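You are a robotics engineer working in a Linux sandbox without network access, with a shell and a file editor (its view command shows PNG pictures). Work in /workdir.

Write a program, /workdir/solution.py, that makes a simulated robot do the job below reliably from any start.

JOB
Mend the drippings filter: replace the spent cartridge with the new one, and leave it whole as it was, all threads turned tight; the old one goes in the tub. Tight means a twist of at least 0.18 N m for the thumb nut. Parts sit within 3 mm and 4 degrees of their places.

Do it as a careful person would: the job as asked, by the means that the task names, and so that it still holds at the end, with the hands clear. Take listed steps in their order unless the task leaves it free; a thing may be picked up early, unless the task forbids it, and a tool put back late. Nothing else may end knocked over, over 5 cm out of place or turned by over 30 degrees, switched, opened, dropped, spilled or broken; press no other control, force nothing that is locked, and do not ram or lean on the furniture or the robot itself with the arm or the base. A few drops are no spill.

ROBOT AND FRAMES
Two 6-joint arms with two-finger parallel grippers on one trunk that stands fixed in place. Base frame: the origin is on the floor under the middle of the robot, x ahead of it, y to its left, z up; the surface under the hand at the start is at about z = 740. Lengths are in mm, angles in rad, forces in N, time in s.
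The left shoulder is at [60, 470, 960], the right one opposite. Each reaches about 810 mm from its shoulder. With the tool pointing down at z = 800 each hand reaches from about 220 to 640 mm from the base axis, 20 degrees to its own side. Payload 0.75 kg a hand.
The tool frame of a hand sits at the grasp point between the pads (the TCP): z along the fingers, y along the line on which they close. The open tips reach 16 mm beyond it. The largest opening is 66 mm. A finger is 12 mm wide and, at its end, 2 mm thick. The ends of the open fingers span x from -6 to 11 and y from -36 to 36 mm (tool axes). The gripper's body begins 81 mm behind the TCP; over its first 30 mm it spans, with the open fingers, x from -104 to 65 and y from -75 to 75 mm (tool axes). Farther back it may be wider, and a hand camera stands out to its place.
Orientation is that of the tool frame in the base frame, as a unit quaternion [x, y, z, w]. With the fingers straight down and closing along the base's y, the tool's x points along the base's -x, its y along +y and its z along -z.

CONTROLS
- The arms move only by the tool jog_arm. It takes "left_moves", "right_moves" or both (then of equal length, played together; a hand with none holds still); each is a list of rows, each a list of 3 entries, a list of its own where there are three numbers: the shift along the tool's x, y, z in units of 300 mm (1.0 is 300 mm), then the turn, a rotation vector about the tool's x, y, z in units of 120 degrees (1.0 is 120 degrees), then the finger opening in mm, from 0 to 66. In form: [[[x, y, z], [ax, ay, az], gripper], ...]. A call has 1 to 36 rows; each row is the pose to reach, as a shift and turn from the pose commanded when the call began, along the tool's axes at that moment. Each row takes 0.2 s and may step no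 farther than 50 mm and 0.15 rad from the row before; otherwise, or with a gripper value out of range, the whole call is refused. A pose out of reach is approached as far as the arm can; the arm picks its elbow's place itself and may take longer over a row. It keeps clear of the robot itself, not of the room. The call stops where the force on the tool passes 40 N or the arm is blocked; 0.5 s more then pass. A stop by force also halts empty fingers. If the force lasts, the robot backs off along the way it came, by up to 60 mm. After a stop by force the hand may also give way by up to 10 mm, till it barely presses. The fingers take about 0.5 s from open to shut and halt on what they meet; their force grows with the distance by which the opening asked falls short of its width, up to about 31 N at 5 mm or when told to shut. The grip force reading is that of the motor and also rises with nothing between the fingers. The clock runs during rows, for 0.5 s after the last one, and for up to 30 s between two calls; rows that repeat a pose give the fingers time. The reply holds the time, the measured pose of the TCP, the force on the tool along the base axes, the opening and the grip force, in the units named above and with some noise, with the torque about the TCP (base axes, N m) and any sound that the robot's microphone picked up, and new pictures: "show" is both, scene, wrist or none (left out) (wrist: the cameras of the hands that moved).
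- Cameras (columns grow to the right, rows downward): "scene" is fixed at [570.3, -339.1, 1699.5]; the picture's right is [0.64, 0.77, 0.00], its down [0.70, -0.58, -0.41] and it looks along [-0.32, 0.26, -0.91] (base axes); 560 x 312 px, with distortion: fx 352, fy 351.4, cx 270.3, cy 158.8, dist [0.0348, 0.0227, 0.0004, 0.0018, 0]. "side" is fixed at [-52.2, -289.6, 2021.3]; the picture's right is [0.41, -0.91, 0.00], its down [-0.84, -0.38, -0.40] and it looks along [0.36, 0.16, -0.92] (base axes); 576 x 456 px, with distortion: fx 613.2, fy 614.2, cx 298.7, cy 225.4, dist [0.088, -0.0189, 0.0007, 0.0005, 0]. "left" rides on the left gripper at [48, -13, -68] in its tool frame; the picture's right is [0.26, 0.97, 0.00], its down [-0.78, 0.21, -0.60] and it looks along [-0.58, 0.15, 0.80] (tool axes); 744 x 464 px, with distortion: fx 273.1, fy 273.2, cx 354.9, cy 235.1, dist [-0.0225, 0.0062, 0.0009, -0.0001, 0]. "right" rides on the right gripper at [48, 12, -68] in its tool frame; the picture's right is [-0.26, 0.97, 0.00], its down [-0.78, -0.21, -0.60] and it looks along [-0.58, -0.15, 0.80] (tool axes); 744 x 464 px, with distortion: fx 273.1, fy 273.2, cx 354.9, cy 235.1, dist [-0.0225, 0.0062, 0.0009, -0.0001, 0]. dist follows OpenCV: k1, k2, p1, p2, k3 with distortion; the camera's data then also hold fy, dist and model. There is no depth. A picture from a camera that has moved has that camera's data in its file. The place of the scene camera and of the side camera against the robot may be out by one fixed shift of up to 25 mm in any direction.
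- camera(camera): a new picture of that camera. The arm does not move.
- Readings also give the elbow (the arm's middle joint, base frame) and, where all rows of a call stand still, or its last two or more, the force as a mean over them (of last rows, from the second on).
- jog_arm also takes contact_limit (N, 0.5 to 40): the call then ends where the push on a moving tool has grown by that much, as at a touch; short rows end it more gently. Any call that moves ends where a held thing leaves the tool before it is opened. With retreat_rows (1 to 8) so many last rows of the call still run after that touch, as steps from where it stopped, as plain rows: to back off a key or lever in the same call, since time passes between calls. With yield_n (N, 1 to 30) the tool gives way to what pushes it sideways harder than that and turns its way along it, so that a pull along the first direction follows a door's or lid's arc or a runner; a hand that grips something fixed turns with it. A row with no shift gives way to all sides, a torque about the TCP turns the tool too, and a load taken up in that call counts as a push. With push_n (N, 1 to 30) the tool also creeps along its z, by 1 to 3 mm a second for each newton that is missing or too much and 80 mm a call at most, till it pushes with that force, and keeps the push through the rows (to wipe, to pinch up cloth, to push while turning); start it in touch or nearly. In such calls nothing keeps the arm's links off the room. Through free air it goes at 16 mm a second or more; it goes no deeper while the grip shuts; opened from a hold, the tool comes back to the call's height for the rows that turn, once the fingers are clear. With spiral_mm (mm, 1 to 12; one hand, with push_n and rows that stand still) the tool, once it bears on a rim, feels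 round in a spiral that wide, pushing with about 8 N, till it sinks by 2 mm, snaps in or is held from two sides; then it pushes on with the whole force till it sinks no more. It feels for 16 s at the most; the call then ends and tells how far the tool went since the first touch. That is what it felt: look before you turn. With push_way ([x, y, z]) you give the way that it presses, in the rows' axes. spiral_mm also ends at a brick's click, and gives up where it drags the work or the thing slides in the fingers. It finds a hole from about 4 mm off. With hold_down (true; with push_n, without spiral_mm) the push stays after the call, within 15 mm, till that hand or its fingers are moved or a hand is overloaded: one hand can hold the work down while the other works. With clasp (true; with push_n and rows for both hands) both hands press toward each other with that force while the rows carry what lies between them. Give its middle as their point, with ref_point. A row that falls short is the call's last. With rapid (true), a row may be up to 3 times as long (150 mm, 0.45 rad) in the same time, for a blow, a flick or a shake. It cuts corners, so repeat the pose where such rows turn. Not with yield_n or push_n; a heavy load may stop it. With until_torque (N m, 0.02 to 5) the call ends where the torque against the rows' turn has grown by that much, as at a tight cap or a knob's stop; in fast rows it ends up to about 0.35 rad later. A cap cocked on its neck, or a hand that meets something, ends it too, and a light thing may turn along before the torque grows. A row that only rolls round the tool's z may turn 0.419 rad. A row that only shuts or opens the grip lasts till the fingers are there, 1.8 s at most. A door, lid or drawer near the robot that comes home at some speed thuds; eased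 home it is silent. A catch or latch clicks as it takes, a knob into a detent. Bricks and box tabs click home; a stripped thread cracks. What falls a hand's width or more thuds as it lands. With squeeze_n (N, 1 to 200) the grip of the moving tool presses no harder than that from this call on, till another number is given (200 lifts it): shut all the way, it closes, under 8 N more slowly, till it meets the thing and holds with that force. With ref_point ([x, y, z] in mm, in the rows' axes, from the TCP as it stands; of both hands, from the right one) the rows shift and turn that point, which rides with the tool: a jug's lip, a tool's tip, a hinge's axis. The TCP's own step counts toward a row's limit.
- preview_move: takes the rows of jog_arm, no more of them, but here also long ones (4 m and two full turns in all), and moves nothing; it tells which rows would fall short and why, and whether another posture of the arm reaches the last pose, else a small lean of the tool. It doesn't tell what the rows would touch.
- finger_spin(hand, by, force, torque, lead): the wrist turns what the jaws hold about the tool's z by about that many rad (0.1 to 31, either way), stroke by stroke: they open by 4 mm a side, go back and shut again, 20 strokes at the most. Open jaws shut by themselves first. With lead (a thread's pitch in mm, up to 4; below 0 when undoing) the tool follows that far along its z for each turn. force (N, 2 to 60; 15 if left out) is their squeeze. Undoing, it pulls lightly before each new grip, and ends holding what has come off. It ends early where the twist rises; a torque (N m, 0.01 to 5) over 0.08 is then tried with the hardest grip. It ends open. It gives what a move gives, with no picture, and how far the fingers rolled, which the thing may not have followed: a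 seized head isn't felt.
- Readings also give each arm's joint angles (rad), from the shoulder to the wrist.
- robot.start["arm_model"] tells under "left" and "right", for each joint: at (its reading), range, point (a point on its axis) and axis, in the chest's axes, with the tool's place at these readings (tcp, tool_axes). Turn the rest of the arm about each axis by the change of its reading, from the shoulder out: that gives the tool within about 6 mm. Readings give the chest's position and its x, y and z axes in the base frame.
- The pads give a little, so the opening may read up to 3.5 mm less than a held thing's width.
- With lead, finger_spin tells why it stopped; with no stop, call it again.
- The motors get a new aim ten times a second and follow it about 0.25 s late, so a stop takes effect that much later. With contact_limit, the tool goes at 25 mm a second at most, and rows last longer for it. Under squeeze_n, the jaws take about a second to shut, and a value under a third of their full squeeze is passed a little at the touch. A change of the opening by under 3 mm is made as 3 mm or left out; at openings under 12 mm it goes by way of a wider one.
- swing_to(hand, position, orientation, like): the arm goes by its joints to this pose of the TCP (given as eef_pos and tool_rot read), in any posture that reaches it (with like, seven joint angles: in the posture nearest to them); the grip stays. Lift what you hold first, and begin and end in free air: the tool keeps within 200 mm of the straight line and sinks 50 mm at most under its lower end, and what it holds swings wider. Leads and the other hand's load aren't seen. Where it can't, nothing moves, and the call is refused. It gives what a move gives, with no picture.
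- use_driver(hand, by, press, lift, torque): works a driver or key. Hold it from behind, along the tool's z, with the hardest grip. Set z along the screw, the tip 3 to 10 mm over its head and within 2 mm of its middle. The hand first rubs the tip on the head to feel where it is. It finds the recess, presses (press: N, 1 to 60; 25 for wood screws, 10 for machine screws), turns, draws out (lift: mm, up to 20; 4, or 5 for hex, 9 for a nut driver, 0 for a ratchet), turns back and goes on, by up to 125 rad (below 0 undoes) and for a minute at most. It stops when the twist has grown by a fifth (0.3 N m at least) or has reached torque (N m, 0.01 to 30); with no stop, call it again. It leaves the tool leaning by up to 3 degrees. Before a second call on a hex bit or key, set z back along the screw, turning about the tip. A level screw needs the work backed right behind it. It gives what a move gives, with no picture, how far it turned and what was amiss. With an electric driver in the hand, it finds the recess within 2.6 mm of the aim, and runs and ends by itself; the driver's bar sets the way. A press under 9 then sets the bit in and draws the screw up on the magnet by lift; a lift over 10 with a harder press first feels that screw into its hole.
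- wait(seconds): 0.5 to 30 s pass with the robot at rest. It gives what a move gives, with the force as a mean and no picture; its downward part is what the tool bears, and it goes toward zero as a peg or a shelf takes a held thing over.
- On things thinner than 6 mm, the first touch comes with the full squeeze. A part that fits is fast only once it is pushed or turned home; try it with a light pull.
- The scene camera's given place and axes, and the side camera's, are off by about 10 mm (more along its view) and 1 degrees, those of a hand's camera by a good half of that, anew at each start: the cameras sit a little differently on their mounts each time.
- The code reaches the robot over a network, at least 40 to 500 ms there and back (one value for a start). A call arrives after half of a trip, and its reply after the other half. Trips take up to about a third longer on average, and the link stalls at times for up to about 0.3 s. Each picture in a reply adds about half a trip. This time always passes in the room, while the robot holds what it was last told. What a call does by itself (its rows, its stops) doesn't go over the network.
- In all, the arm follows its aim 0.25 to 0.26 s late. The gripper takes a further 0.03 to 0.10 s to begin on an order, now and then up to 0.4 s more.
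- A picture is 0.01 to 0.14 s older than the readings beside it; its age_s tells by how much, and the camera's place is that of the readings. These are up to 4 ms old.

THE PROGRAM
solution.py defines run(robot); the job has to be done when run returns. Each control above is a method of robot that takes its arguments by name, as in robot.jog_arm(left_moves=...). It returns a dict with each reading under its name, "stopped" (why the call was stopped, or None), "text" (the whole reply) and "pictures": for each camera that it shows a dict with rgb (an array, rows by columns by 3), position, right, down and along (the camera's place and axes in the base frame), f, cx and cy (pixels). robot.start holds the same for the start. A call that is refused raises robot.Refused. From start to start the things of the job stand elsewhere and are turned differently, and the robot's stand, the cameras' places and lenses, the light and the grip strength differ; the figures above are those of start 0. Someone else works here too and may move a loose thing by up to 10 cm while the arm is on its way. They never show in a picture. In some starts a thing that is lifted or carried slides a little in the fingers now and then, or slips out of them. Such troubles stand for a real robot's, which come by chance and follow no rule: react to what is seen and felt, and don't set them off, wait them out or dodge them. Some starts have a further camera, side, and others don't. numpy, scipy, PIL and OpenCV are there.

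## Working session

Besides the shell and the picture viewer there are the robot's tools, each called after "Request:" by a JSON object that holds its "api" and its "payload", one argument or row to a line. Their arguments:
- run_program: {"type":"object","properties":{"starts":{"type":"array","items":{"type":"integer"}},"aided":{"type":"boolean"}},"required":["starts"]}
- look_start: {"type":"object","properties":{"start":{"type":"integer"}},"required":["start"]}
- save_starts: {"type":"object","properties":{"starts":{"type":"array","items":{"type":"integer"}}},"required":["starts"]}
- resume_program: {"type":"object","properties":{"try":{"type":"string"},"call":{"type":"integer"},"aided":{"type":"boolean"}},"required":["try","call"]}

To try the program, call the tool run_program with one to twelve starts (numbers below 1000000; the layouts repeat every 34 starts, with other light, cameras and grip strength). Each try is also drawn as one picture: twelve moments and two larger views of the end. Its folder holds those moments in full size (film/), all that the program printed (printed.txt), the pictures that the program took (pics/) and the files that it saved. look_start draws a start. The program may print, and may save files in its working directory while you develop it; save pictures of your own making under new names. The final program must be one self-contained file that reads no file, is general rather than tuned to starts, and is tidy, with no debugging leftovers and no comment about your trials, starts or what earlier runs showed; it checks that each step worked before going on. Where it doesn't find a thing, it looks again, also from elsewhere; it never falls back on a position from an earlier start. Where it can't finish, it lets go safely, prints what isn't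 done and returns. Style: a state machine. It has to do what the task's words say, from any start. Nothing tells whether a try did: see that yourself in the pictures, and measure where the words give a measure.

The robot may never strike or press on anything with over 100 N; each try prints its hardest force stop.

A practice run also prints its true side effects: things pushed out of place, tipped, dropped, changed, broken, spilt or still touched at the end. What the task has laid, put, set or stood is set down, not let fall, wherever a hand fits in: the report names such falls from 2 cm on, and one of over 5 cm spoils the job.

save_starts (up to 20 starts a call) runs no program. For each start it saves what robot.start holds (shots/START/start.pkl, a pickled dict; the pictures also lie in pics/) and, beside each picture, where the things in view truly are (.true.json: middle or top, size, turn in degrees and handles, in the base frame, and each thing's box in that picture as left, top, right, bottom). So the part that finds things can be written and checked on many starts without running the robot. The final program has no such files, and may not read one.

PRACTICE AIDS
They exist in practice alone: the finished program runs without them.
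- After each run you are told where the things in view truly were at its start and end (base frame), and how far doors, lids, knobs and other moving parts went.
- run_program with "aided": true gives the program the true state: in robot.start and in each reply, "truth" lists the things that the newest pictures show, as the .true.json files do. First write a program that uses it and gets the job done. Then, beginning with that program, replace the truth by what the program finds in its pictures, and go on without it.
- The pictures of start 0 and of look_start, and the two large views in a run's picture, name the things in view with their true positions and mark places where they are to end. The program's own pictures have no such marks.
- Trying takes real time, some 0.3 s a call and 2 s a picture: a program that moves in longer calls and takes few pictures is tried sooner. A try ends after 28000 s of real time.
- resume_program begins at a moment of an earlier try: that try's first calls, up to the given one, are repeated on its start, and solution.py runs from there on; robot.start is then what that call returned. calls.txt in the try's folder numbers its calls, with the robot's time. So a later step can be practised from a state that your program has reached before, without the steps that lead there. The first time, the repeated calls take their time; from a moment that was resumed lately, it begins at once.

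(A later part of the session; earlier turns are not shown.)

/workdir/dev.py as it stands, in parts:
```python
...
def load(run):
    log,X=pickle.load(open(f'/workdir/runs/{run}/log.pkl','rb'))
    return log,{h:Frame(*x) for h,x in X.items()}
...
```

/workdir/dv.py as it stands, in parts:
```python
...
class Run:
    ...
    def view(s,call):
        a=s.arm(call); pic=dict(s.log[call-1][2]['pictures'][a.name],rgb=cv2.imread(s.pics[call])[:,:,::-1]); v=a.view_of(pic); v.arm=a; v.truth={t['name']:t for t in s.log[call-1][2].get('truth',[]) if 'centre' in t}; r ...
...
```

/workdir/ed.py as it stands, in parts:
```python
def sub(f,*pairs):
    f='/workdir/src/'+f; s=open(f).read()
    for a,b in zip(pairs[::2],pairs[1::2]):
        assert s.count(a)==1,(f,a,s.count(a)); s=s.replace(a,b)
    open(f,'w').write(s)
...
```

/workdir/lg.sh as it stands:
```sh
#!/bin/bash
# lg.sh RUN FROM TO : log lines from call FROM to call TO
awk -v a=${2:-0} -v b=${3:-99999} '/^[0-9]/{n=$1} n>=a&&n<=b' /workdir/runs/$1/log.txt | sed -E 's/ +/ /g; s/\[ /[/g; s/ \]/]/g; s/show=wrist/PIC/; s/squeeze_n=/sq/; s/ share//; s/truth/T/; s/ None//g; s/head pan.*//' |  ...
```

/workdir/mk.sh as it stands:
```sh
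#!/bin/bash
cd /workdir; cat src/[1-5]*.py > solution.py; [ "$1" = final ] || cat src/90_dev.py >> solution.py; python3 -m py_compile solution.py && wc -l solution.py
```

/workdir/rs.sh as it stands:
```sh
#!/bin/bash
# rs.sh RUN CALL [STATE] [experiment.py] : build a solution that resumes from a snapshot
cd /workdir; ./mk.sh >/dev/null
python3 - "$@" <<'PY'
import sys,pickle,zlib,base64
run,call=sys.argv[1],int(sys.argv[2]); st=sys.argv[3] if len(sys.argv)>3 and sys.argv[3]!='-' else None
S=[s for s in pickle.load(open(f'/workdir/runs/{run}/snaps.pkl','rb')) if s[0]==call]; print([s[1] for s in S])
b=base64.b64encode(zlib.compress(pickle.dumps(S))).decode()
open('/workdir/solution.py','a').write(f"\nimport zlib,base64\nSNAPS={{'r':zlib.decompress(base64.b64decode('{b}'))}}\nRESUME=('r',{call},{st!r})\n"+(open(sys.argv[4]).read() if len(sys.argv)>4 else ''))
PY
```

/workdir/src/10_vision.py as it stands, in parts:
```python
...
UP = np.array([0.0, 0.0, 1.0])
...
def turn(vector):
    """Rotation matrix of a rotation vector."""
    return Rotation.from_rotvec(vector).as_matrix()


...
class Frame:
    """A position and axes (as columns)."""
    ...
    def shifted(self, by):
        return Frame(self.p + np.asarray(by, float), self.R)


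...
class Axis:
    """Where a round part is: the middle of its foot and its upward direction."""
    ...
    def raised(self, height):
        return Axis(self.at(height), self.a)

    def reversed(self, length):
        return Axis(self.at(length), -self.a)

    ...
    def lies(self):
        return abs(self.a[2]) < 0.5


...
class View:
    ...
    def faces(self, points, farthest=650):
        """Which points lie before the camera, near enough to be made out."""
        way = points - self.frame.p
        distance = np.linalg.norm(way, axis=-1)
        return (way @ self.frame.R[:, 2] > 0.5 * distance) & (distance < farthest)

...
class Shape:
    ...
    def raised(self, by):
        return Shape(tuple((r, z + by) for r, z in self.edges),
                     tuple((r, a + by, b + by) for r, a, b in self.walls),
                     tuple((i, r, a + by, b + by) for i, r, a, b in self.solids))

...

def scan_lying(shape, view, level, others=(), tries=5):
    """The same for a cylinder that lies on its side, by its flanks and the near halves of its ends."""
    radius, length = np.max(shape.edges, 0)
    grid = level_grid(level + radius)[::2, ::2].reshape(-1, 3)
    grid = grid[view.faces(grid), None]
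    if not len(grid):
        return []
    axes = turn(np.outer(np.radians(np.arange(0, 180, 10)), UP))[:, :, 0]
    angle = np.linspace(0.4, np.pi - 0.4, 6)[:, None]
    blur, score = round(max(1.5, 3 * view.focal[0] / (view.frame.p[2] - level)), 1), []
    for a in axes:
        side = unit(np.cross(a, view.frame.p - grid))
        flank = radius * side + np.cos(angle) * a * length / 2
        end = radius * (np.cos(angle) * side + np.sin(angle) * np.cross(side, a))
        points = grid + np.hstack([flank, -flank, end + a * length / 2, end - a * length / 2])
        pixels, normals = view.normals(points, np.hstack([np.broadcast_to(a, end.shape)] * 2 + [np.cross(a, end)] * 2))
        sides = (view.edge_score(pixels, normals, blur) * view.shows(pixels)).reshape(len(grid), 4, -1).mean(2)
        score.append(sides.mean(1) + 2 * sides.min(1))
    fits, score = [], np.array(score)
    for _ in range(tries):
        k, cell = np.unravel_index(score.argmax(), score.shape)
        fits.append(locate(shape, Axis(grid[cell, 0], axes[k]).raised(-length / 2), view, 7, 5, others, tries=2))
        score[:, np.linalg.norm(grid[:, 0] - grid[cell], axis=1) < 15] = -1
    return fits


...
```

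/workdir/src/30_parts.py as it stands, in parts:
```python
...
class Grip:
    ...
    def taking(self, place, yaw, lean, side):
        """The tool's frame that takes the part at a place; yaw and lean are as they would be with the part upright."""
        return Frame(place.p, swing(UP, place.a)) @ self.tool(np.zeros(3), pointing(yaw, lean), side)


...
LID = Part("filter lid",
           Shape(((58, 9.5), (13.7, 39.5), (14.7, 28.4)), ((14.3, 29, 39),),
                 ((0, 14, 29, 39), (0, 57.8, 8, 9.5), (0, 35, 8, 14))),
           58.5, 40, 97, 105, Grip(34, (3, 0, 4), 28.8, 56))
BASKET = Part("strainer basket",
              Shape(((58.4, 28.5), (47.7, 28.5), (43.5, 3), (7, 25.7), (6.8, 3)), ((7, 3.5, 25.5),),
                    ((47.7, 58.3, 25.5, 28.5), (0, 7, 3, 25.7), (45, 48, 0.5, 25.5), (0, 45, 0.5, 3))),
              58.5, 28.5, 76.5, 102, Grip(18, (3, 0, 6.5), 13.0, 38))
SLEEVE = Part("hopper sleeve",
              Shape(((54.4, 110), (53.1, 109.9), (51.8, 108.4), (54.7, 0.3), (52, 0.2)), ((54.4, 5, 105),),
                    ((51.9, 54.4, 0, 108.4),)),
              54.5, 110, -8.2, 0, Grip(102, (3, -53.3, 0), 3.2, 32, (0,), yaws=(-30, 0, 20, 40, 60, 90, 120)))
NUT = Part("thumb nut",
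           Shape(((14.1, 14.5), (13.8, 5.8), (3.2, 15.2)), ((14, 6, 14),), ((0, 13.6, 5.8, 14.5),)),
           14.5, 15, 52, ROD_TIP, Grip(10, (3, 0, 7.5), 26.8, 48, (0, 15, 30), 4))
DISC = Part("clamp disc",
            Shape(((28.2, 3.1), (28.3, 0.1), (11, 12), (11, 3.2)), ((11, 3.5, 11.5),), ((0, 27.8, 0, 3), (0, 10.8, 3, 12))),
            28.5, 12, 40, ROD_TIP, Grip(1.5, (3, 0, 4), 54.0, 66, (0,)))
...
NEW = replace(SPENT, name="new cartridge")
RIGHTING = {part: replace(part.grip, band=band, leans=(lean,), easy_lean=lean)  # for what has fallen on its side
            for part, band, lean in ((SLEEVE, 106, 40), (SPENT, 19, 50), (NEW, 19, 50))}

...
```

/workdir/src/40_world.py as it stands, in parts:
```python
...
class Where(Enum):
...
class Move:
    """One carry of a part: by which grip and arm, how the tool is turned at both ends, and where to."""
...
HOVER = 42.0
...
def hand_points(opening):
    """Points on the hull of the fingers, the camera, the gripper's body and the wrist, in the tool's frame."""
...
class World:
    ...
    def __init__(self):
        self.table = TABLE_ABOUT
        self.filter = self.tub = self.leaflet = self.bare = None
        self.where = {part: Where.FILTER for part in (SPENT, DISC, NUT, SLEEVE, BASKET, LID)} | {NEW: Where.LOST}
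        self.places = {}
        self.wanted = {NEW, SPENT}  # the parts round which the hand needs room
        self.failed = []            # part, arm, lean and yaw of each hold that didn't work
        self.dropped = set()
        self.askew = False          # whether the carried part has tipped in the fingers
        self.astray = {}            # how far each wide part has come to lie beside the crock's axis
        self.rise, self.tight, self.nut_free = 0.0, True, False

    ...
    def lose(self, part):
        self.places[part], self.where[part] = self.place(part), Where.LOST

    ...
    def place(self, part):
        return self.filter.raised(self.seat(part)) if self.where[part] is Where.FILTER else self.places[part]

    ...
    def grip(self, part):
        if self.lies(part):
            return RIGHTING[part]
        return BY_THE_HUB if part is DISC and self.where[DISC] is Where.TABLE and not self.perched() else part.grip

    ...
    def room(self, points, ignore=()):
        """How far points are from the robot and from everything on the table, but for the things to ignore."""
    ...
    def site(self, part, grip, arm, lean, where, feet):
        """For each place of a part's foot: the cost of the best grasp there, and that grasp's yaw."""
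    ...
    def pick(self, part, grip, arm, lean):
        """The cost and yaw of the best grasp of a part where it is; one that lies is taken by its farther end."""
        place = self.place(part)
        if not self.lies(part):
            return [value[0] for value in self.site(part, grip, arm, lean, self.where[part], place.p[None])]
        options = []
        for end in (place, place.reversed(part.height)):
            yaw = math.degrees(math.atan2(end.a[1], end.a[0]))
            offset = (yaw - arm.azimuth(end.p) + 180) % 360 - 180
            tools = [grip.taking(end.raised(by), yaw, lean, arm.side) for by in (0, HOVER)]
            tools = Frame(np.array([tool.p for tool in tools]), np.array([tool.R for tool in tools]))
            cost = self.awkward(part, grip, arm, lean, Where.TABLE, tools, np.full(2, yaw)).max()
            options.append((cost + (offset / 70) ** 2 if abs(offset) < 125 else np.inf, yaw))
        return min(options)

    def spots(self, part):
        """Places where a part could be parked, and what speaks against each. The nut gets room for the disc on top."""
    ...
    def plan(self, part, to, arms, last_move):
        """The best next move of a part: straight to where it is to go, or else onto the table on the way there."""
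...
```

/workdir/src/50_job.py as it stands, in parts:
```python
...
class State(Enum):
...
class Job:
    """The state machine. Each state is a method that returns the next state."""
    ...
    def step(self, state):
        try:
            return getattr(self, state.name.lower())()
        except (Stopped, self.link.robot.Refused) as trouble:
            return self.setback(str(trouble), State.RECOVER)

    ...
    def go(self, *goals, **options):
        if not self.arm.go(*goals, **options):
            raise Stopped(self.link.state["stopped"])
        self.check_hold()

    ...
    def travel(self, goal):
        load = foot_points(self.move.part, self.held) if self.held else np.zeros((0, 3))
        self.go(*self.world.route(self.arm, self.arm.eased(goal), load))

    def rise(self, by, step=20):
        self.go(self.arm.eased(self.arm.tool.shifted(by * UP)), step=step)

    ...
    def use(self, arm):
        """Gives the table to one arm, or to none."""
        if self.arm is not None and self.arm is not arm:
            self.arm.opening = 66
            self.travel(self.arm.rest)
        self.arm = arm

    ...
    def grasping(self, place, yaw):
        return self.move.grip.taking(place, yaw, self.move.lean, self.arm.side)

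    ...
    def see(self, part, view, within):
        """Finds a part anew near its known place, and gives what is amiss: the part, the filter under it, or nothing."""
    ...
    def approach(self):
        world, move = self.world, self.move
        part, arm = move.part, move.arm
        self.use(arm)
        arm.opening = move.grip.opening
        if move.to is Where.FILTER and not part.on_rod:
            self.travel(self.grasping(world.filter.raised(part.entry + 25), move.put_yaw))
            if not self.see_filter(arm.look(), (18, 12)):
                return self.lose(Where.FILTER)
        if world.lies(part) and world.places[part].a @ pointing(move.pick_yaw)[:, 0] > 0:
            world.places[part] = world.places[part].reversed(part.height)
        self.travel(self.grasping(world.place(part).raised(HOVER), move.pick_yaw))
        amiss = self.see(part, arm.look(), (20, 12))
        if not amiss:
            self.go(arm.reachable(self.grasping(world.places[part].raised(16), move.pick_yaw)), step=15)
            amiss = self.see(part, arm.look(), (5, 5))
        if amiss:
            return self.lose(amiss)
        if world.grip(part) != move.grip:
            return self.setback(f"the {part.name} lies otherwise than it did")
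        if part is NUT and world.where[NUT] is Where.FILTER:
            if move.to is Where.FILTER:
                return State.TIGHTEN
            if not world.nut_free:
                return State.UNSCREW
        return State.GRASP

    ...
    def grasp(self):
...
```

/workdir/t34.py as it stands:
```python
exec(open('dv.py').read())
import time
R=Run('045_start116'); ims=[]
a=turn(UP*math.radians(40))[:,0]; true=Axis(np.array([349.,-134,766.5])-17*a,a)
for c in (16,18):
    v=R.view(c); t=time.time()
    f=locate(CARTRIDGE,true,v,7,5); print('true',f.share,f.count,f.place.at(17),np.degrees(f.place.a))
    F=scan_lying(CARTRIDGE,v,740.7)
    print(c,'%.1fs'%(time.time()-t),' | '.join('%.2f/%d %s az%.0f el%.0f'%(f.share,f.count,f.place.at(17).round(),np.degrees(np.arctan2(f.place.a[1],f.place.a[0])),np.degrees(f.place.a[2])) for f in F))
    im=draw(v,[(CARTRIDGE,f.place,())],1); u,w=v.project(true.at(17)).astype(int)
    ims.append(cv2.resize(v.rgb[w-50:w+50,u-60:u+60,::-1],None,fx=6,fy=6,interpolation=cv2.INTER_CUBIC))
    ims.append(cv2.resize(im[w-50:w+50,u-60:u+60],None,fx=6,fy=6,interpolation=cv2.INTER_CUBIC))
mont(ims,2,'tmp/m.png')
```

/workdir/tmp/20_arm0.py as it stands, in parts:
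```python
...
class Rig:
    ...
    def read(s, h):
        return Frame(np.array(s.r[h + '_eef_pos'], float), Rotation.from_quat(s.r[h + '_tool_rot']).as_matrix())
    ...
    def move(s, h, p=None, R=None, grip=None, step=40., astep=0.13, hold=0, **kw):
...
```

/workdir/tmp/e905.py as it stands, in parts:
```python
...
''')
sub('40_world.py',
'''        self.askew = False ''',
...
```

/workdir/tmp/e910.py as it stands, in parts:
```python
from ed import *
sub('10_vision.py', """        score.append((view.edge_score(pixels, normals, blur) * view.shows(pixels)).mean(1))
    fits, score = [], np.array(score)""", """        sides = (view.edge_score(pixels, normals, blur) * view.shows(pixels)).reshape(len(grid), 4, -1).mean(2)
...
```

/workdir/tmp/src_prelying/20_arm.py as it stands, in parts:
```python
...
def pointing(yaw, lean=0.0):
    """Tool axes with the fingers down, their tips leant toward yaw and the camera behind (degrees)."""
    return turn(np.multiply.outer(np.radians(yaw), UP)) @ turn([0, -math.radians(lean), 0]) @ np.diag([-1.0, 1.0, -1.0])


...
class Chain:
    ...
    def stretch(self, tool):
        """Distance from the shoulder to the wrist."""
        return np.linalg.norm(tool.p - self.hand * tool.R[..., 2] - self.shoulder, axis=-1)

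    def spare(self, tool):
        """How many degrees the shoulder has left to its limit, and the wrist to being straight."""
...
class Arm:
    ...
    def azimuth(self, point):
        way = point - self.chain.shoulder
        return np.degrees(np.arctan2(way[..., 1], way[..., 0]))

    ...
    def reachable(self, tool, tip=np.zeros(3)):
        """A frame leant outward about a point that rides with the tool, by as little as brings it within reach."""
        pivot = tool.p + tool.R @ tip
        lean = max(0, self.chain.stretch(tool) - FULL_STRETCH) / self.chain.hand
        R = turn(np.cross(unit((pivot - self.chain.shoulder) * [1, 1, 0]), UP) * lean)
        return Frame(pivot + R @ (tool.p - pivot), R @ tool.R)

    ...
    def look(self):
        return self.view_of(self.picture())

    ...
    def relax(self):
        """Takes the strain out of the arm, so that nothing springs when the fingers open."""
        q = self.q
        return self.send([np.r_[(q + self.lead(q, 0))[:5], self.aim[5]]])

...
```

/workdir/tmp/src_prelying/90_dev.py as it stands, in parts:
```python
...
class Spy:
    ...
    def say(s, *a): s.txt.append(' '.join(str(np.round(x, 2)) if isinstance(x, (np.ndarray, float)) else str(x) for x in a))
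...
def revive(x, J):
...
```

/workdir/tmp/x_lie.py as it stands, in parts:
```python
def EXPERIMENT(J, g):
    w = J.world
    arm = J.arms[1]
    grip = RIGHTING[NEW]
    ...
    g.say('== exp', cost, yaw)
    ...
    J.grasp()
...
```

```bash
cd /workdir && cat > tmp/e911.py <<'E'
from ed import *
sub('10_vision.py', "def scan_lying(shape, view, level, others=(), tries=5):", "def scan_lying(shape, view, level, others=(), tries=8):",
 "    grid = grid[view.faces(grid), None]", "    grid = grid[view.faces(grid, 480), None]")
sub('40_world.py', "        self.dropped = set()\n", "        self.dropped = set()        # the parts that have left the fingers, and so may lie on their sides\n")
E
PYTHONPATH=. python3 tmp/e911.py; python3 t34.py; python3 t33.py | grep sleeve; ./rs.sh 043_start116 226 APPROACH tmp/x_lie.py
```

```text
true 0.5433548273265136 69 [ 347.14 -138.15  765.87] [43.54 37.12 -2.95]
16 1.1s 0.51/68 [ 347. -135.  761.] az45 el-2 | 0.23/55 [501. -65. 771.] az21 el-0 | 0.23/53 [506. -53. 765.] az31 el1 | 0.21/56 [480. -73. 767.] az23 el1 | 0.23/52 [285.  33. 767.] az121 el-1 | 0.16/98 [ 423. -357.  764.] az112 el3 | 0.34/55 [291.  32. 768.] az140 el-1 | 0.22/74 [ 349. -145.  769.] az9 el-2
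true 0.6421336687581841 69 [ 346.85 -138.29  762.86] [44.39 36.02 -3.84]
18 0.9s 0.63/69 [ 346. -139.  764.] az39 el-4 | 0.18/85 [ 361. -382.  767.] az68 el2 | 0.26/72 [ 323. -158.  766.] az40 el-1 | 0.10/93 [ 295. -329.  767.] az119 el0 | 0.37/76 [ 383. -371.  765.] az64 el-4 | 0.11/85 [ 375. -391.  766.] az72 el-2 | 0.33/37 [ 416. -287.  767.] az31 el-0 | 0.28/49 [ 404. -277.  771.] az64 el-4
473 hopper sleeve 1.8s 0.71/194 [375. 184. 796.] az63 el0 | 0.54/231 [362. 191. 795.] az62 el1 | 0.29/253 [387. 202. 797.] az94 el6   upright ['0.26', '0.26', '0.20', '0.18', '0.22']
475 hopper sleeve 1.4s 0.54/279 [376. 184. 795.] az62 el-1 | 0.30/101 [462.  -5. 797.] az20 el-0 | 0.29/284 [378. 191. 795.] az67 el-0   upright ['0.29', '0.31', '0.29', '0.36', '0.30']
477 hopper sleeve 1.7s 0.59/164 [376. 185. 795.] az63 el0 | 0.39/176 [362. 192. 796.] az64 el1 | 0.27/114 [482.  20. 802.] az38 el-5   upright ['0.29', '0.24', '0.29', '0.27', '0.25']
479 hopper sleeve 1.1s 0.29/160 [447.  25. 785.] az17 el6 | 0.29/170 [503. 159. 798.] az60 el2 | 0.26/196 [474.  49. 793.] az60 el1   upright ['0.31', '0.38', '0.26', '0.30', '0.39']
481 hopper sleeve 0.7s 0.26/200 [473.  57. 798.] az78 el-6 | 0.26/156 [432.  54. 789.] az-0 el-1 | 0.26/200 [473.  54. 793.] az69 el1   upright ['0.28', '0.26', '0.32', '0.36', '0.26']
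486 hopper sleeve 1.4s 0.59/169 [378. 188. 793.] az62 el0 | 0.35/125 [460.  79. 796.] az132 el-0 | 0.29/181 [466. 105. 789.] az70 el-0   upright ['0.30', '0.27', '0.25', '0.28', '0.25']
488 hopper sleeve 1.5s 0.56/171 [379. 186. 794.] az62 el-0 | 0.29/168 [504. 131. 804.] az80 el-2 | 0.23/231 [477. 100. 792.] az136 el1   upright ['0.24', '0.28', '0.32', '0.15', '0.33']
490 hopper sleeve 1.7s 0.58/174 [378. 187. 793.] az62 el0 | 0.37/186 [ 611. -149.  806.] az81 el1 | 0.30/198 [472.  49. 790.] az91 el1   upright ['0.37', '0.25', '0.34', '0.28', '0.36']
['CHOOSE', 'APPROACH']
```

Request:
{"api": "resume_program", "payload": {
  "try": "043_start116",
  "call": 226,
  "aided": true
}}

```text
start 116: the program ran to its end; ended at 433 s after 21 calls; force stops 0; side effects: none; picture: runs/046_start116/film.png
truly, at the start (base frame, mm): drippings crock middle [321.0, 67.0, 816.0], turned -145.0 degrees; new cartridge middle [318.0, -110.0, 757.0], turned -74.0 degrees; hopper sleeve middle [321.0, 67.0, 875.0], turned -145.0 degrees; strainer basket middle [321.0, 67.0, 918.0], turned -145.0 degrees; filter lid middle [321.0, 67.0, 945.0], turned -145.0 degrees; scrap top [396.0, -332.0, 744.0], turned -72.0 degrees; tub middle [396.0, -332.0, 760.0], turned -72.0 degrees; drippings filter leaflet middle [591.0, 65.0, 873.0], turned -108.0 degrees
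truly, at the end (base frame, mm): drippings crock middle [321.0, 67.0, 816.0], turned -145.0 degrees; red seal disc middle [321.0, 67.0, 831.0], turned -145.0 degrees; new cartridge middle [346.0, -136.0, 766.0], turned 130.0 degrees; clamp disc middle [292.0, 300.0, 761.0], turned -138.0 degrees; hopper sleeve middle [548.0, 413.0, 795.0], turned -95.0 degrees; strainer basket middle [388.0, 395.0, 754.0], turned -101.0 degrees; filter lid middle [389.0, 235.0, 759.0], turned -123.0 degrees; spent cartridge middle [401.0, -327.0, 761.0], turned 115.0 degrees; scrap top [398.0, -332.0, 744.0], turned -72.0 degrees; tub middle [398.0, -332.0, 760.0], turned -72.0 degrees; kit label middle [347.0, 650.0, 815.0], turned -90.0 degrees; label feeder middle [373.0, 650.0, 777.0], turned -90.0 degrees
setback at call 17 CHOOSE the new cartridge is out of reach
Given up, as the new cartridge is out of reach. Not done: the new cartridge isn't on the filter; the clamp disc isn't on the filter; the thumb nut isn't on the filter; the hopper sleeve isn't on the filter; the strainer basket isn't on the filter; the filter lid isn't on the filter; the thumb nut isn't tight.
```

```bash
cd /workdir && ./lg.sh 046_start116 14 99 | grep -v BAD | cut -c1-150; cat tplan.py | head -30
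```

```text
14 r 18 t 419.2 [312.1 -283.3 1012.5] [-0.1 0.1] F [9 8 3] Tz -0.05 roll -0.70 gap 65.7 
15 r 1 PIC t 420.0 [312. -283.3 1012.5] [-0.1 0.1] F [9 8 3] Tz -0.01 roll -0.70 gap 65.7 
 T new cartridge [346.0, -136.0, 766.0] 130.0 90
16 r 11 t 422.9 [214.9 -211.1 1016.4] [-0.5 0.] F [-5 -8 -5] Tz -0.01 roll 0.56 gap 65.7 
17 r 1 PIC t 423.7 [215. -211. 1016.5] [-0.5 0.] F [-4 -8 -4] Tz 0.02 roll 0.56 gap 65.7 
 fit scan 0.49/99 [401.5 -329.2 742.3] [-1. -0.1] moved [1.5 -1.2 1.5] 
 fit scan_lying 0.50/69 [331.4 -153.5 769.5] [43.4 37.3] moved [0.4 1.4 2.8] 
 fit scan_lying 0.39/25 [302.7 20.2 767.1] [-43.4 37.4] moved [-6.4 -0.8 0.4] 
 fit scan_lying 0.57/69 [328.8 -151.9 766.8] [45.3 34.9] moved [7.5 0.6 0.1] 
== CHOOSE rise 6.2
== SETBACK the new cartridge is out of reach
== GIVE_UP new cartridge rise 6.2
18 r 1 t 427.8 [214.6 -210.7 1017.3] [-0.6 0.1] F [1 3 0] Tz 0.06 roll 0.56 gap 65.7 
19 r 2 sq200 t 428.8 [214.5 -210.7 1017.3] [-0.6 0.1] F [2 5 1] Tz 0.05 roll 0.56 gap 65.7 
20 r 4 t 430.2 [213.8 -212.3 1059.4] [-0.7 0.] F [1 1 -6] Tz -0.01 roll 0.56 gap 65.7 
21 r 10 t 432.8 [239.3 -381.7 1087.9] [-0.3 -0.] F [6 4 3] Tz -0.03 roll 0.15 gap 65.7 
== cpu 6.07
exec(''.join(open(f).read() for f in('src/10_vision.py','src/20_arm.py','src/30_parts.py','src/40_world.py')))
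import pickle,glob,json,sys,time
np.set_printoptions(suppress=True,precision=0)
def truth(s):
    T={}
    for f in glob.glob(f'shots/{s%34}/pics/*.true.json'):
        for t in json.load(open(f))['things']:
            if 'centre' in t: T[t['name']]=t
    return T
LEAF={0:(560,0,14),2:(503,-70,3),4:(620,50,10),6:(607,140,-19),10:(654,-114,15),14:(500,95,-18),17:(573,-62,-5),22:(673,148,4),26:(584,-14,1),29:(596,92,18),30:(683,144,-4),32:(627,-38,21),18:(550,51,-8),25:(555,-41,-9),27:(566,-83,0)}
TUB={1:(467,-313),6:(525,-317),21:(480,-280)}
STEPS=[(p,Where.TABLE) for p in(LID,BASKET,SLEEVE,NUT,DISC)]+[(SPENT,Where.TUB)]+[(p,Where.FILTER) for p in(NEW,DISC,NUT,SLEEVE,BASKET,LID)]
class FA(Arm):
    tool=None; gap=50
for s in map(int,sys.argv[1:]) if len(sys.argv)>1 else range(34):
    T=truth(s); st=pickle.load(open(f'shots/{s}/start.pkl','rb')); l=type('L',(),{})(); l.state=st; arms=[FA(l,h) for h in('left','right')]
    w=World(); f=np.array(T['filter lid']['centre'][:2]); w.filter=Axis(np.r_[f,828.],UP); c=np.array(T['new cartridge']['centre'][:2]); w.places[NEW]=Axis(np.r_[c,740.],UP); w.where[NEW]=Where.TABLE
    w.tub=np.r_[T['tub']['centre'][:2] if 'tub' in T else TUB[s],744.]; x,y,yaw=LEAF.get(s,(max(f[0]+130,c[0]+75,520),0,0)); w.leaflet=Frame(np.array([x,y,740.]),turn(UP*math.radians(yaw)))
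    g=level_grid(740); w.bare=((g[...,0]>235)&(g[...,1]<520)).astype(np.uint8); busy=last=None; out=[]; t=time.time(); worst=[999,0,9,0,99,99]
    for a in arms: a.tool=a.rest
    def trav(a,goal,load,tag):
        path=w.route(a,goal,load); fr=[]
        for p in path: fr+=between(fr[-1] if fr else a.tool,p,10,3)
        hull=np.vstack([hand_points(a.gap),load]); q=a.joints_for(a.tool,a.q)
        for p in fr:
            q=a.joints_for(p,q); r=w.room(p.p+hull@p.R.T).min()
            if r<worst[0]: worst[0]=r; worst[3]=tag
            worst[1]=max(worst[1],a.chain.stretch(p)); worst[2]=min(worst[2],q[4]); worst[4]=min(worst[4],a.chain.spare(p)[0])
            if tag=='with clamp disc': worst[5]=min(worst[5],w.room(np.r_[p.p[:2],740][None],(DISC,Where.FILTER))[0])
        a.tool=goal
```

```bash
cd /workdir && cat > t35.py <<'E'
import sys
exec(open('dv.py').read()); exec(open('src/50_job.py').read()); exec(open('src/90_dev.py').read())
R=Run(sys.argv[1]); call=int(sys.argv[2])
S=[s for s in pickle.load(open(R.dir+'/snaps.pkl','rb')) if s[0]==call and s[1]=='CHOOSE'][-1]
class Rb: pass
rb=Rb(); rb.start=dict(R.log[call-1][2],arm_model=R.model); J=Job(rb)
for o,d in zip((J,J.world,*J.arms),revive(S[2],J)): vars(o).update(d)
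w=J.world; part=NEW; grip=RIGHTING[part]; place=w.places[part]; print(place, w.where[part])
for arm in J.arms:
    for end in (place, place.reversed(part.height)):
        yaw=math.degrees(math.atan2(end.a[1],end.a[0]))
        for by in (0,HOVER):
            t=grip.taking(end.raised(by),yaw,50,arm.side); pts=t.p+hand_points(66)@t.R.T
            print(arm.name,round(yaw),round((yaw-arm.azimuth(end.p)+180)%360-180),by,'stretch',round(arm.chain.stretch(t)),'spare',np.round(arm.chain.spare(t)),'room',w.room(pts,(part,)).min().round(),'low',(pts[:,2].min()-w.table).round())
    feet,against=w.spots(part); c,y=w.site(part,grip,arm,50,Where.TABLE,feet); print('stop',np.isfinite(c).sum(),len(c),c.min(), w.pick(part,grip,arm,50))
m=w.plan(part,Where.FILTER,J.arms,J.move); print(m and (m.arm.name,m.lean,m.pick_yaw,m.foot,m.put_yaw))
E
python3 t35.py 046_start116 17
```

```text
Axis(p=array([ 331.41, -153.53,  769.51]), a=array([ 0.76,  0.65, -0.04])) Where.TABLE
left 41 107 0 stretch 652 spare [-12.  83.] room -23.0 low 15.0
left 41 107 42.0 stretch 651 spare [-13.  86.] room -43.0 low 14.0
left -139 -76 0 stretch 722 spare [-11. 106.] room 7.0 low 15.0
left -139 -76 42.0 stretch 742 spare [-11. 108.] room -25.0 low 17.0
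stop 13 300 3.1064957241984645 (np.float64(inf), -139.2816661322953)
right 41 -9 0 stretch 576 spare [  5. 110.] room -23.0 low 15.0
right 41 -9 42.0 stretch 617 spare [-13. 128.] room -43.0 low 14.0
right -139 172 0 stretch 307 spare [ 45. -13.] room 7.0 low 15.0
right -139 172 42.0 stretch 266 spare [ 49. -17.] room -25.0 low 17.0
stop 210 300 1.7346938775510203 (inf, -139.2816661322953)
None
```

```bash
cd /workdir && cat > tmp/e912.py <<'E'
from ed import *
sub('30_parts.py', """RIGHTING = {part: replace(part.grip, band=band, leans=(lean,), easy_lean=lean)  # for what has fallen on its side
""", """
# Grips for what has fallen on its side: a quarter turn about the line between the pads stands it up.
RIGHTING = {part: replace(part.grip, band=band, leans=(lean, lean - 90), easy_lean=45)
""")
sub('40_world.py', """one that lies is taken by its farther end.""", """one that lies may be taken by either end.""",
"""            yaw = math.degrees(math.atan2(end.a[1], end.a[0]))
""", """            yaw = math.degrees(math.atan2(lean * end.a[1], lean * end.a[0]))
""")
sub('50_job.py', "world.places[part].a @ pointing(move.pick_yaw)[:, 0] > 0:", "move.lean * world.places[part].a @ pointing(move.pick_yaw)[:, 0] > 0:")
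E
PYTHONPATH=. python3 tmp/e912.py; python3 t35.py 046_start116 17 | tail -1; ./rs.sh 043_start116 226 APPROACH tmp/x_lie.py
```

```text
None
['CHOOSE', 'APPROACH']
```

Request:
{"api": "resume_program", "payload": {
  "try": "043_start116",
  "call": 226,
  "aided": true
}}

```text
start 116: the program ran to its end; ended at 432 s after 22 calls; force stops 0; side effects: none; picture: runs/047_start116/film.png
truly, at the start (base frame, mm): drippings crock middle [321.0, 67.0, 816.0], turned -145.0 degrees; new cartridge middle [318.0, -110.0, 757.0], turned -74.0 degrees; hopper sleeve middle [321.0, 67.0, 875.0], turned -145.0 degrees; strainer basket middle [321.0, 67.0, 918.0], turned -145.0 degrees; filter lid middle [321.0, 67.0, 945.0], turned -145.0 degrees; scrap top [396.0, -332.0, 744.0], turned -72.0 degrees; tub middle [396.0, -332.0, 760.0], turned -72.0 degrees; drippings filter leaflet middle [591.0, 65.0, 873.0], turned -108.0 degrees
truly, at the end (base frame, mm): drippings crock middle [321.0, 67.0, 816.0], turned -145.0 degrees; red seal disc middle [321.0, 67.0, 831.0], turned -145.0 degrees; new cartridge middle [350.0, -138.0, 766.0], turned 131.0 degrees; clamp disc middle [292.0, 300.0, 761.0], turned -138.0 degrees; hopper sleeve middle [548.0, 413.0, 795.0], turned -95.0 degrees; strainer basket middle [388.0, 395.0, 754.0], turned -101.0 degrees; filter lid middle [389.0, 235.0, 759.0], turned -123.0 degrees; spent cartridge middle [401.0, -327.0, 761.0], turned 115.0 degrees; scrap top [398.0, -332.0, 744.0], turned -72.0 degrees; tub middle [398.0, -332.0, 760.0], turned -72.0 degrees; kit label middle [347.0, 650.0, 815.0], turned -90.0 degrees; label feeder middle [373.0, 650.0, 777.0], turned -90.0 degrees
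setback at call 18 CHOOSE the new cartridge is out of reach
Given up, as the new cartridge is out of reach. Not done: the new cartridge isn't on the filter; the clamp disc isn't on the filter; the thumb nut isn't on the filter; the hopper sleeve isn't on the filter; the strainer basket isn't on the filter; the filter lid isn't on the filter; the thumb nut isn't tight.
```

```bash
cd /workdir && python3 - <<'E'
s=open('t35.py').read()
s=s[:s.index('for arm in J.arms:')]+'''
for arm in J.arms:
  for lean in grip.leans:
    for end in (place, place.reversed(part.height)):
        yaw=math.degrees(math.atan2(lean*end.a[1],lean*end.a[0])); off=round((yaw-arm.azimuth(end.p)+180)%360-180)
        if abs(off)>125: continue
        for by in (0,HOVER):
            t=grip.taking(end.raised(by),yaw,lean,arm.side); pts=t.p+hand_points(66)@t.R.T; rm=w.room(pts,(part,))
            print(arm.name,lean,round(yaw),off,by,'stretch',round(arm.chain.stretch(t)),'spare',np.round(arm.chain.spare(t)),'room',rm.min().round(),pts[rm.argmin()].round(),hand_points(66)[rm.argmin()],'low',(pts[:,2].min()-w.table).round())
    feet,against=w.spots(part); c,y=w.site(part,grip,arm,lean,Where.TABLE,feet); print('stop',np.isfinite(c).sum(),len(c),c.min(), w.pick(part,grip,arm,lean))
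m=w.plan(part,Where.FILTER,J.arms,J.move); print(m and (m.arm.name,m.lean,m.pick_yaw,m.foot,m.put_yaw))
'''
open('t35.py','w').write(s)
E
python3 t35.py 047_start116 18
```

```text
Axis(p=array([ 335.79, -154.83,  769.98]), a=array([ 0.75,  0.66, -0.04])) Where.TABLE
left 50 41 107 0 stretch 655 spare [-12.  83.] room -26.0 [480. -83. 760.] [-104.  -40.  -81.] low 16.0
left 50 41 107 42.0 stretch 654 spare [-13.  86.] room -47.0 [511. -55. 758.] [-104.  -40.  -81.] low 14.0
left 50 -139 -76 0 stretch 725 spare [-11. 106.] room 12.0 [ 186. -232.  827.] [-104.  -40. -150.] low 16.0
left 50 -139 -76 42.0 stretch 744 spare [-11. 108.] room -20.0 [ 154. -260.  829.] [-104.  -40. -150.] low 17.0
stop 13 300 3.3410636254330326 (np.float64(inf), -138.99830122134955)
left -40 -139 -73 0 stretch 656 spare [-14.  82.] room -20.0 [ 507. -105.  838.] [  35.   75. -150.] low 13.0
left -40 -139 -73 42.0 stretch 656 spare [-15.  87.] room -41.0 [539. -78. 836.] [  35.   75. -150.] low 11.0
left -40 41 104 0 stretch 736 spare [-13. 113.] room 21.0 [ 182. -229.  877.] [  45.   45. -200.] low 16.0
left -40 41 104 42.0 stretch 756 spare [-12. 115.] room -4.0 [ 164. -205.  852.] [  35.   75. -150.] low 18.0
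stop 11 300 2.4778596736713627 (np.float64(inf), -138.99830122134955)
right 50 41 -8 0 stretch 579 spare [  4. 111.] room -26.0 [480. -83. 760.] [-104.  -40.  -81.] low 16.0
right 50 41 -8 42.0 stretch 621 spare [-13. 128.] room -47.0 [511. -55. 758.] [-104.  -40.  -81.] low 14.0
stop 210 300 1.9692617787855884 (inf, -138.99830122134955)
right -40 41 -7 0 stretch 291 spare [ 43. -28.] room 21.0 [ 182. -229.  877.] [  45.   45. -200.] low 16.0
right -40 41 -7 42.0 stretch 250 spare [ 46. -33.] room -4.0 [ 164. -205.  852.] [  35.   75. -150.] low 18.0
stop 169 300 1.2282880466213337 (inf, -138.99830122134955)
None
```

```bash
cd /workdir && cat > t36.py <<'E'
import sys
src=open('t35.py').read(); exec(src[:src.index('for arm in J.arms:')])
rng=np.random.default_rng(0)
for p in (SLEEVE,BASKET,LID,DISC,NUT): w.where[p]=Where.LOST
for part in (NEW,SLEEVE):
    w.where[NEW]=Where.LOST; w.where[part]=Where.TABLE; grip=RIGHTING[part]; res=[]
    for leaf in (w.leaflet,Frame(np.array([620,0,740.]),np.eye(3))):
      keep=w.leaflet; w.leaflet=leaf; res=[]
      while len(res)<300:
        c=np.array([rng.uniform(280,560),rng.uniform(-330,330),w.table+part.radius]); a=turn(UP*rng.uniform(0,6.28))[:,0]
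        if w.room(c[None],(part,))[0]<part.radius+15: continue
        w.places[part]=Axis(c-a*part.height/2,a)
        res.append([min(w.pick(part,grip,arm,lean)[0] for arm in J.arms)<1e9 for lean in grip.leans]+[c[0],c[1],np.degrees(np.arctan2(a[1],a[0]))])
      res=np.array(res); print(part.name,grip.leans,res[:,:2].mean(0),res[:,:2].max(1).mean()); w.leaflet=keep
      if part is NEW and leaf is keep: print(res[res[:,0]>0][:8,2:].round(),res[res[:,1]>0][:8,2:].round())
E
python3 t36.py 047_start116 18
```

```text
Axis(p=array([ 335.79, -154.83,  769.98]), a=array([ 0.75,  0.66, -0.04])) Where.TABLE
new cartridge (50, -40) [0.27 0.24] 0.29
[[ 329.  240. -165.]
 [ 347.  248.   21.]
 [ 336.  292.  131.]
 [ 396.  155. -104.]
 [ 322.  312.  -40.]
 [ 505.  280.   96.]
 [ 299.  225.   24.]
 [ 396.  210. -135.]] [[ 329.  240. -165.]
 [ 347.  248.   21.]
 [ 396.  155. -104.]
 [ 505.  280.   96.]
 [ 299.  225.   24.]
 [ 396.  210. -135.]
 [ 417.  314.  -81.]
 [ 366. -152.  -49.]]
new cartridge (50, -40) [0.29 0.27] 0.32666666666666666
hopper sleeve (40, -50) [0.31 0.38] 0.44333333333333336
hopper sleeve (40, -50) [0.23 0.43] 0.52
```

```bash
cd /workdir && cat > tmp/x_lie.py <<'E'
def lay(J, g, part, leans, seed):
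    w = J.world; rng = np.random.default_rng(seed)
    grip = RIGHTING[part]; lean = abs(grip.leans[0]); home = w.places[part]
    best = []
    for arm in J.arms:
        c0, yaw0 = [v[0] for v in w.site(part, grip, arm, lean, Where.TABLE, home.p[None])]
        for _ in range(500):
            c = np.array([rng.uniform(300, 560), rng.uniform(-380, 380), w.table + part.radius]); a = turn(UP * rng.uniform(0, 6.28))[:, 0]
            if w.room(c[None] - 20 * UP, (part,))[0] < part.radius + 45: continue
            w.places[part] = Axis(c - a * part.height / 2, a)
            cost, yaw = w.pick(part, grip, arm, lean)
            other = min(w.pick(part, grip, b, l)[0] for b in J.arms for l in leans)
            best.append((c0 + cost + other, arm, yaw0, yaw, c))
        w.places[part] = home
    cost, arm, yaw0, yaw, c = min(best, key=lambda b: b[0])
    g.say('== exp', part.name, cost, arm.name, yaw0, yaw, c)
    if not np.isfinite(cost): return
    J.move = Move(part, grip, arm, lean, yaw0, Where.TABLE, home.p, yaw0)
    J.use(arm); arm.opening = grip.opening
    J.travel(J.grasping(w.place(part).raised(HOVER), yaw0))
    J.see(part, arm.look(), (20, 12))
    J.grasp()
    a = turn(UP * math.radians(yaw))[:, 0]
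    tool = grip.taking(Axis(c - a * part.height / 2, a), yaw, lean, arm.side)
    J.travel(tool.shifted(30 * UP))
    J.go(tool.shifted(2 * UP), step=10)
    arm.relax(); arm.grip(grip.opening)
    w.places[part] = arm.tool @ J.held
    J.held = None
    J.go(arm.reachable(tool.shifted(35 * a)), step=10)
    J.rise(60)
    w.lose(part); w.dropped.add(part)
    RIGHTING[part] = replace(grip, leans=leans)
    state = State.CHOOSE
    keep = Job.next_step
    Job.next_step = lambda self: (part, Where.TABLE)
    while state is not State.DONE and not (state is State.CHOOSE and w.where[part] is Where.TABLE and not w.lies(part)):
        state = J.step(state)
    Job.next_step = keep
    RIGHTING[part] = grip

def EXPERIMENT(J, g):
    lay(J, g, NEW, (50,), 1)
    lay(J, g, NEW, (-40,), 2)
    lay(J, g, SLEEVE, (-50,), 3)
E
grep -n "APPROACH thumb nut" runs/043_start113/log.txt | head -2; awk '/^[0-9]/{n=$1} /^== APPROACH/{print n, $0}' runs/043_start113/log.txt | head -5 | cut -c1-140
```

```text
196:== APPROACH thumb nut left 0 w27 yaw -57 -7 TABLE [584. 408. 740.] rise 0.0
306:== APPROACH thumb nut left 0 w27 yaw -57 -7 TABLE [584. 408. 740.] rise 6.2
32 == APPROACH filter lid left 0 w29 yaw -57 -37 TABLE [456. 168. 740.] rise 0.0
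50 == APPROACH strainer basket left 0 w13 yaw -57 -43 TABLE [312. 232. 740.] rise 0.0
68 == APPROACH hopper sleeve left 0 w3 yaw -17 -20 TABLE [440. 328. 740.] rise 0.0
86 == APPROACH thumb nut left 0 w27 yaw -57 -7 TABLE [584. 408. 740.] rise 0.0
164 == APPROACH thumb nut left 0 w27 yaw -57 -7 TABLE [584. 408. 740.] rise 6.2
```

```bash
cd /workdir && ./rs.sh 043_start113 86 CHOOSE tmp/x_lie.py
```

```text
['CHOOSE', 'APPROACH']
```

Request:
{"api": "resume_program", "payload": {
  "try": "043_start113",
  "call": 86,
  "aided": true
}}

```text
start 113: the program ran to its end; ended at 409 s after 157 calls; force stops 0; side effects: none; picture: runs/048_start113/film.png
truly, at the start (base frame, mm): drippings crock middle [348.0, 30.0, 816.0], turned -90.0 degrees; new cartridge middle [544.0, -6.0, 757.0], turned 154.0 degrees; hopper sleeve middle [348.0, 30.0, 875.0], turned -90.0 degrees; strainer basket middle [348.0, 30.0, 918.0], turned -90.0 degrees; filter lid middle [348.0, 30.0, 945.0], turned -90.0 degrees; scrap top [358.0, -203.0, 744.0], turned -77.0 degrees; tub middle [358.0, -203.0, 760.0], turned -77.0 degrees
truly, at the end (base frame, mm): drippings crock middle [348.0, 30.0, 816.0], turned -90.0 degrees; red seal disc middle [348.0, 30.0, 831.0], turned -90.0 degrees; new cartridge middle [544.0, -6.0, 757.0], turned 154.0 degrees; clamp disc middle [348.0, 30.0, 874.0], turned -90.0 degrees; hopper sleeve middle [375.0, 430.0, 795.0], turned 115.0 degrees; strainer basket middle [322.0, 228.0, 754.0], turned -78.0 degrees; filter lid middle [468.0, 164.0, 759.0], turned -70.0 degrees; thumb nut middle [348.0, 30.0, 887.0], turned -90.0 degrees; spent cartridge middle [348.0, 30.0, 851.0], turned -90.0 degrees; scrap top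 [358.0, -203.0, 744.0], turned -77.0 degrees; tub middle [358.0, -203.0, 760.0], turned -77.0 degrees
truly, parts that move: green box right inner wall turns from 90 (shut) to 0 (open) degrees: 0 at the start, 0 to 0 on the way, 0 at the end; green box right wall top turns from 90 (shut) to 0 (open) degrees: 0 at the start, 0 to 0 on the way, 0 at the end
setback at call 23 GRASP the fingers missed the hopper sleeve
setback at call 30 APPROACH the hopper sleeve isn't where it was
setback at call 41 GRASP the fingers missed the hopper sleeve
setback at call 53 GRASP stopped in row 4 (left hand): the held thing left the tool; the commanded pose is now the measured one
setback at call 62 CHOOSE the hopper sleeve is out of reach
setback at call 81 CHOOSE the hopper sleeve is out of reach
setback at call 100 CHOOSE the hopper sleeve is out of reach
setback at call 118 CHOOSE the hopper sleeve is out of reach
setback at call 136 CHOOSE the hopper sleeve is out of reach
setback at call 153 CHOOSE the hopper sleeve is out of reach
Given up, as the hopper sleeve is out of reach. Not done: the spent cartridge isn't in the tub; the new cartridge isn't on the filter; the hopper sleeve isn't on the filter; the strainer basket isn't on the filter; the filter lid isn't on the filter.
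```

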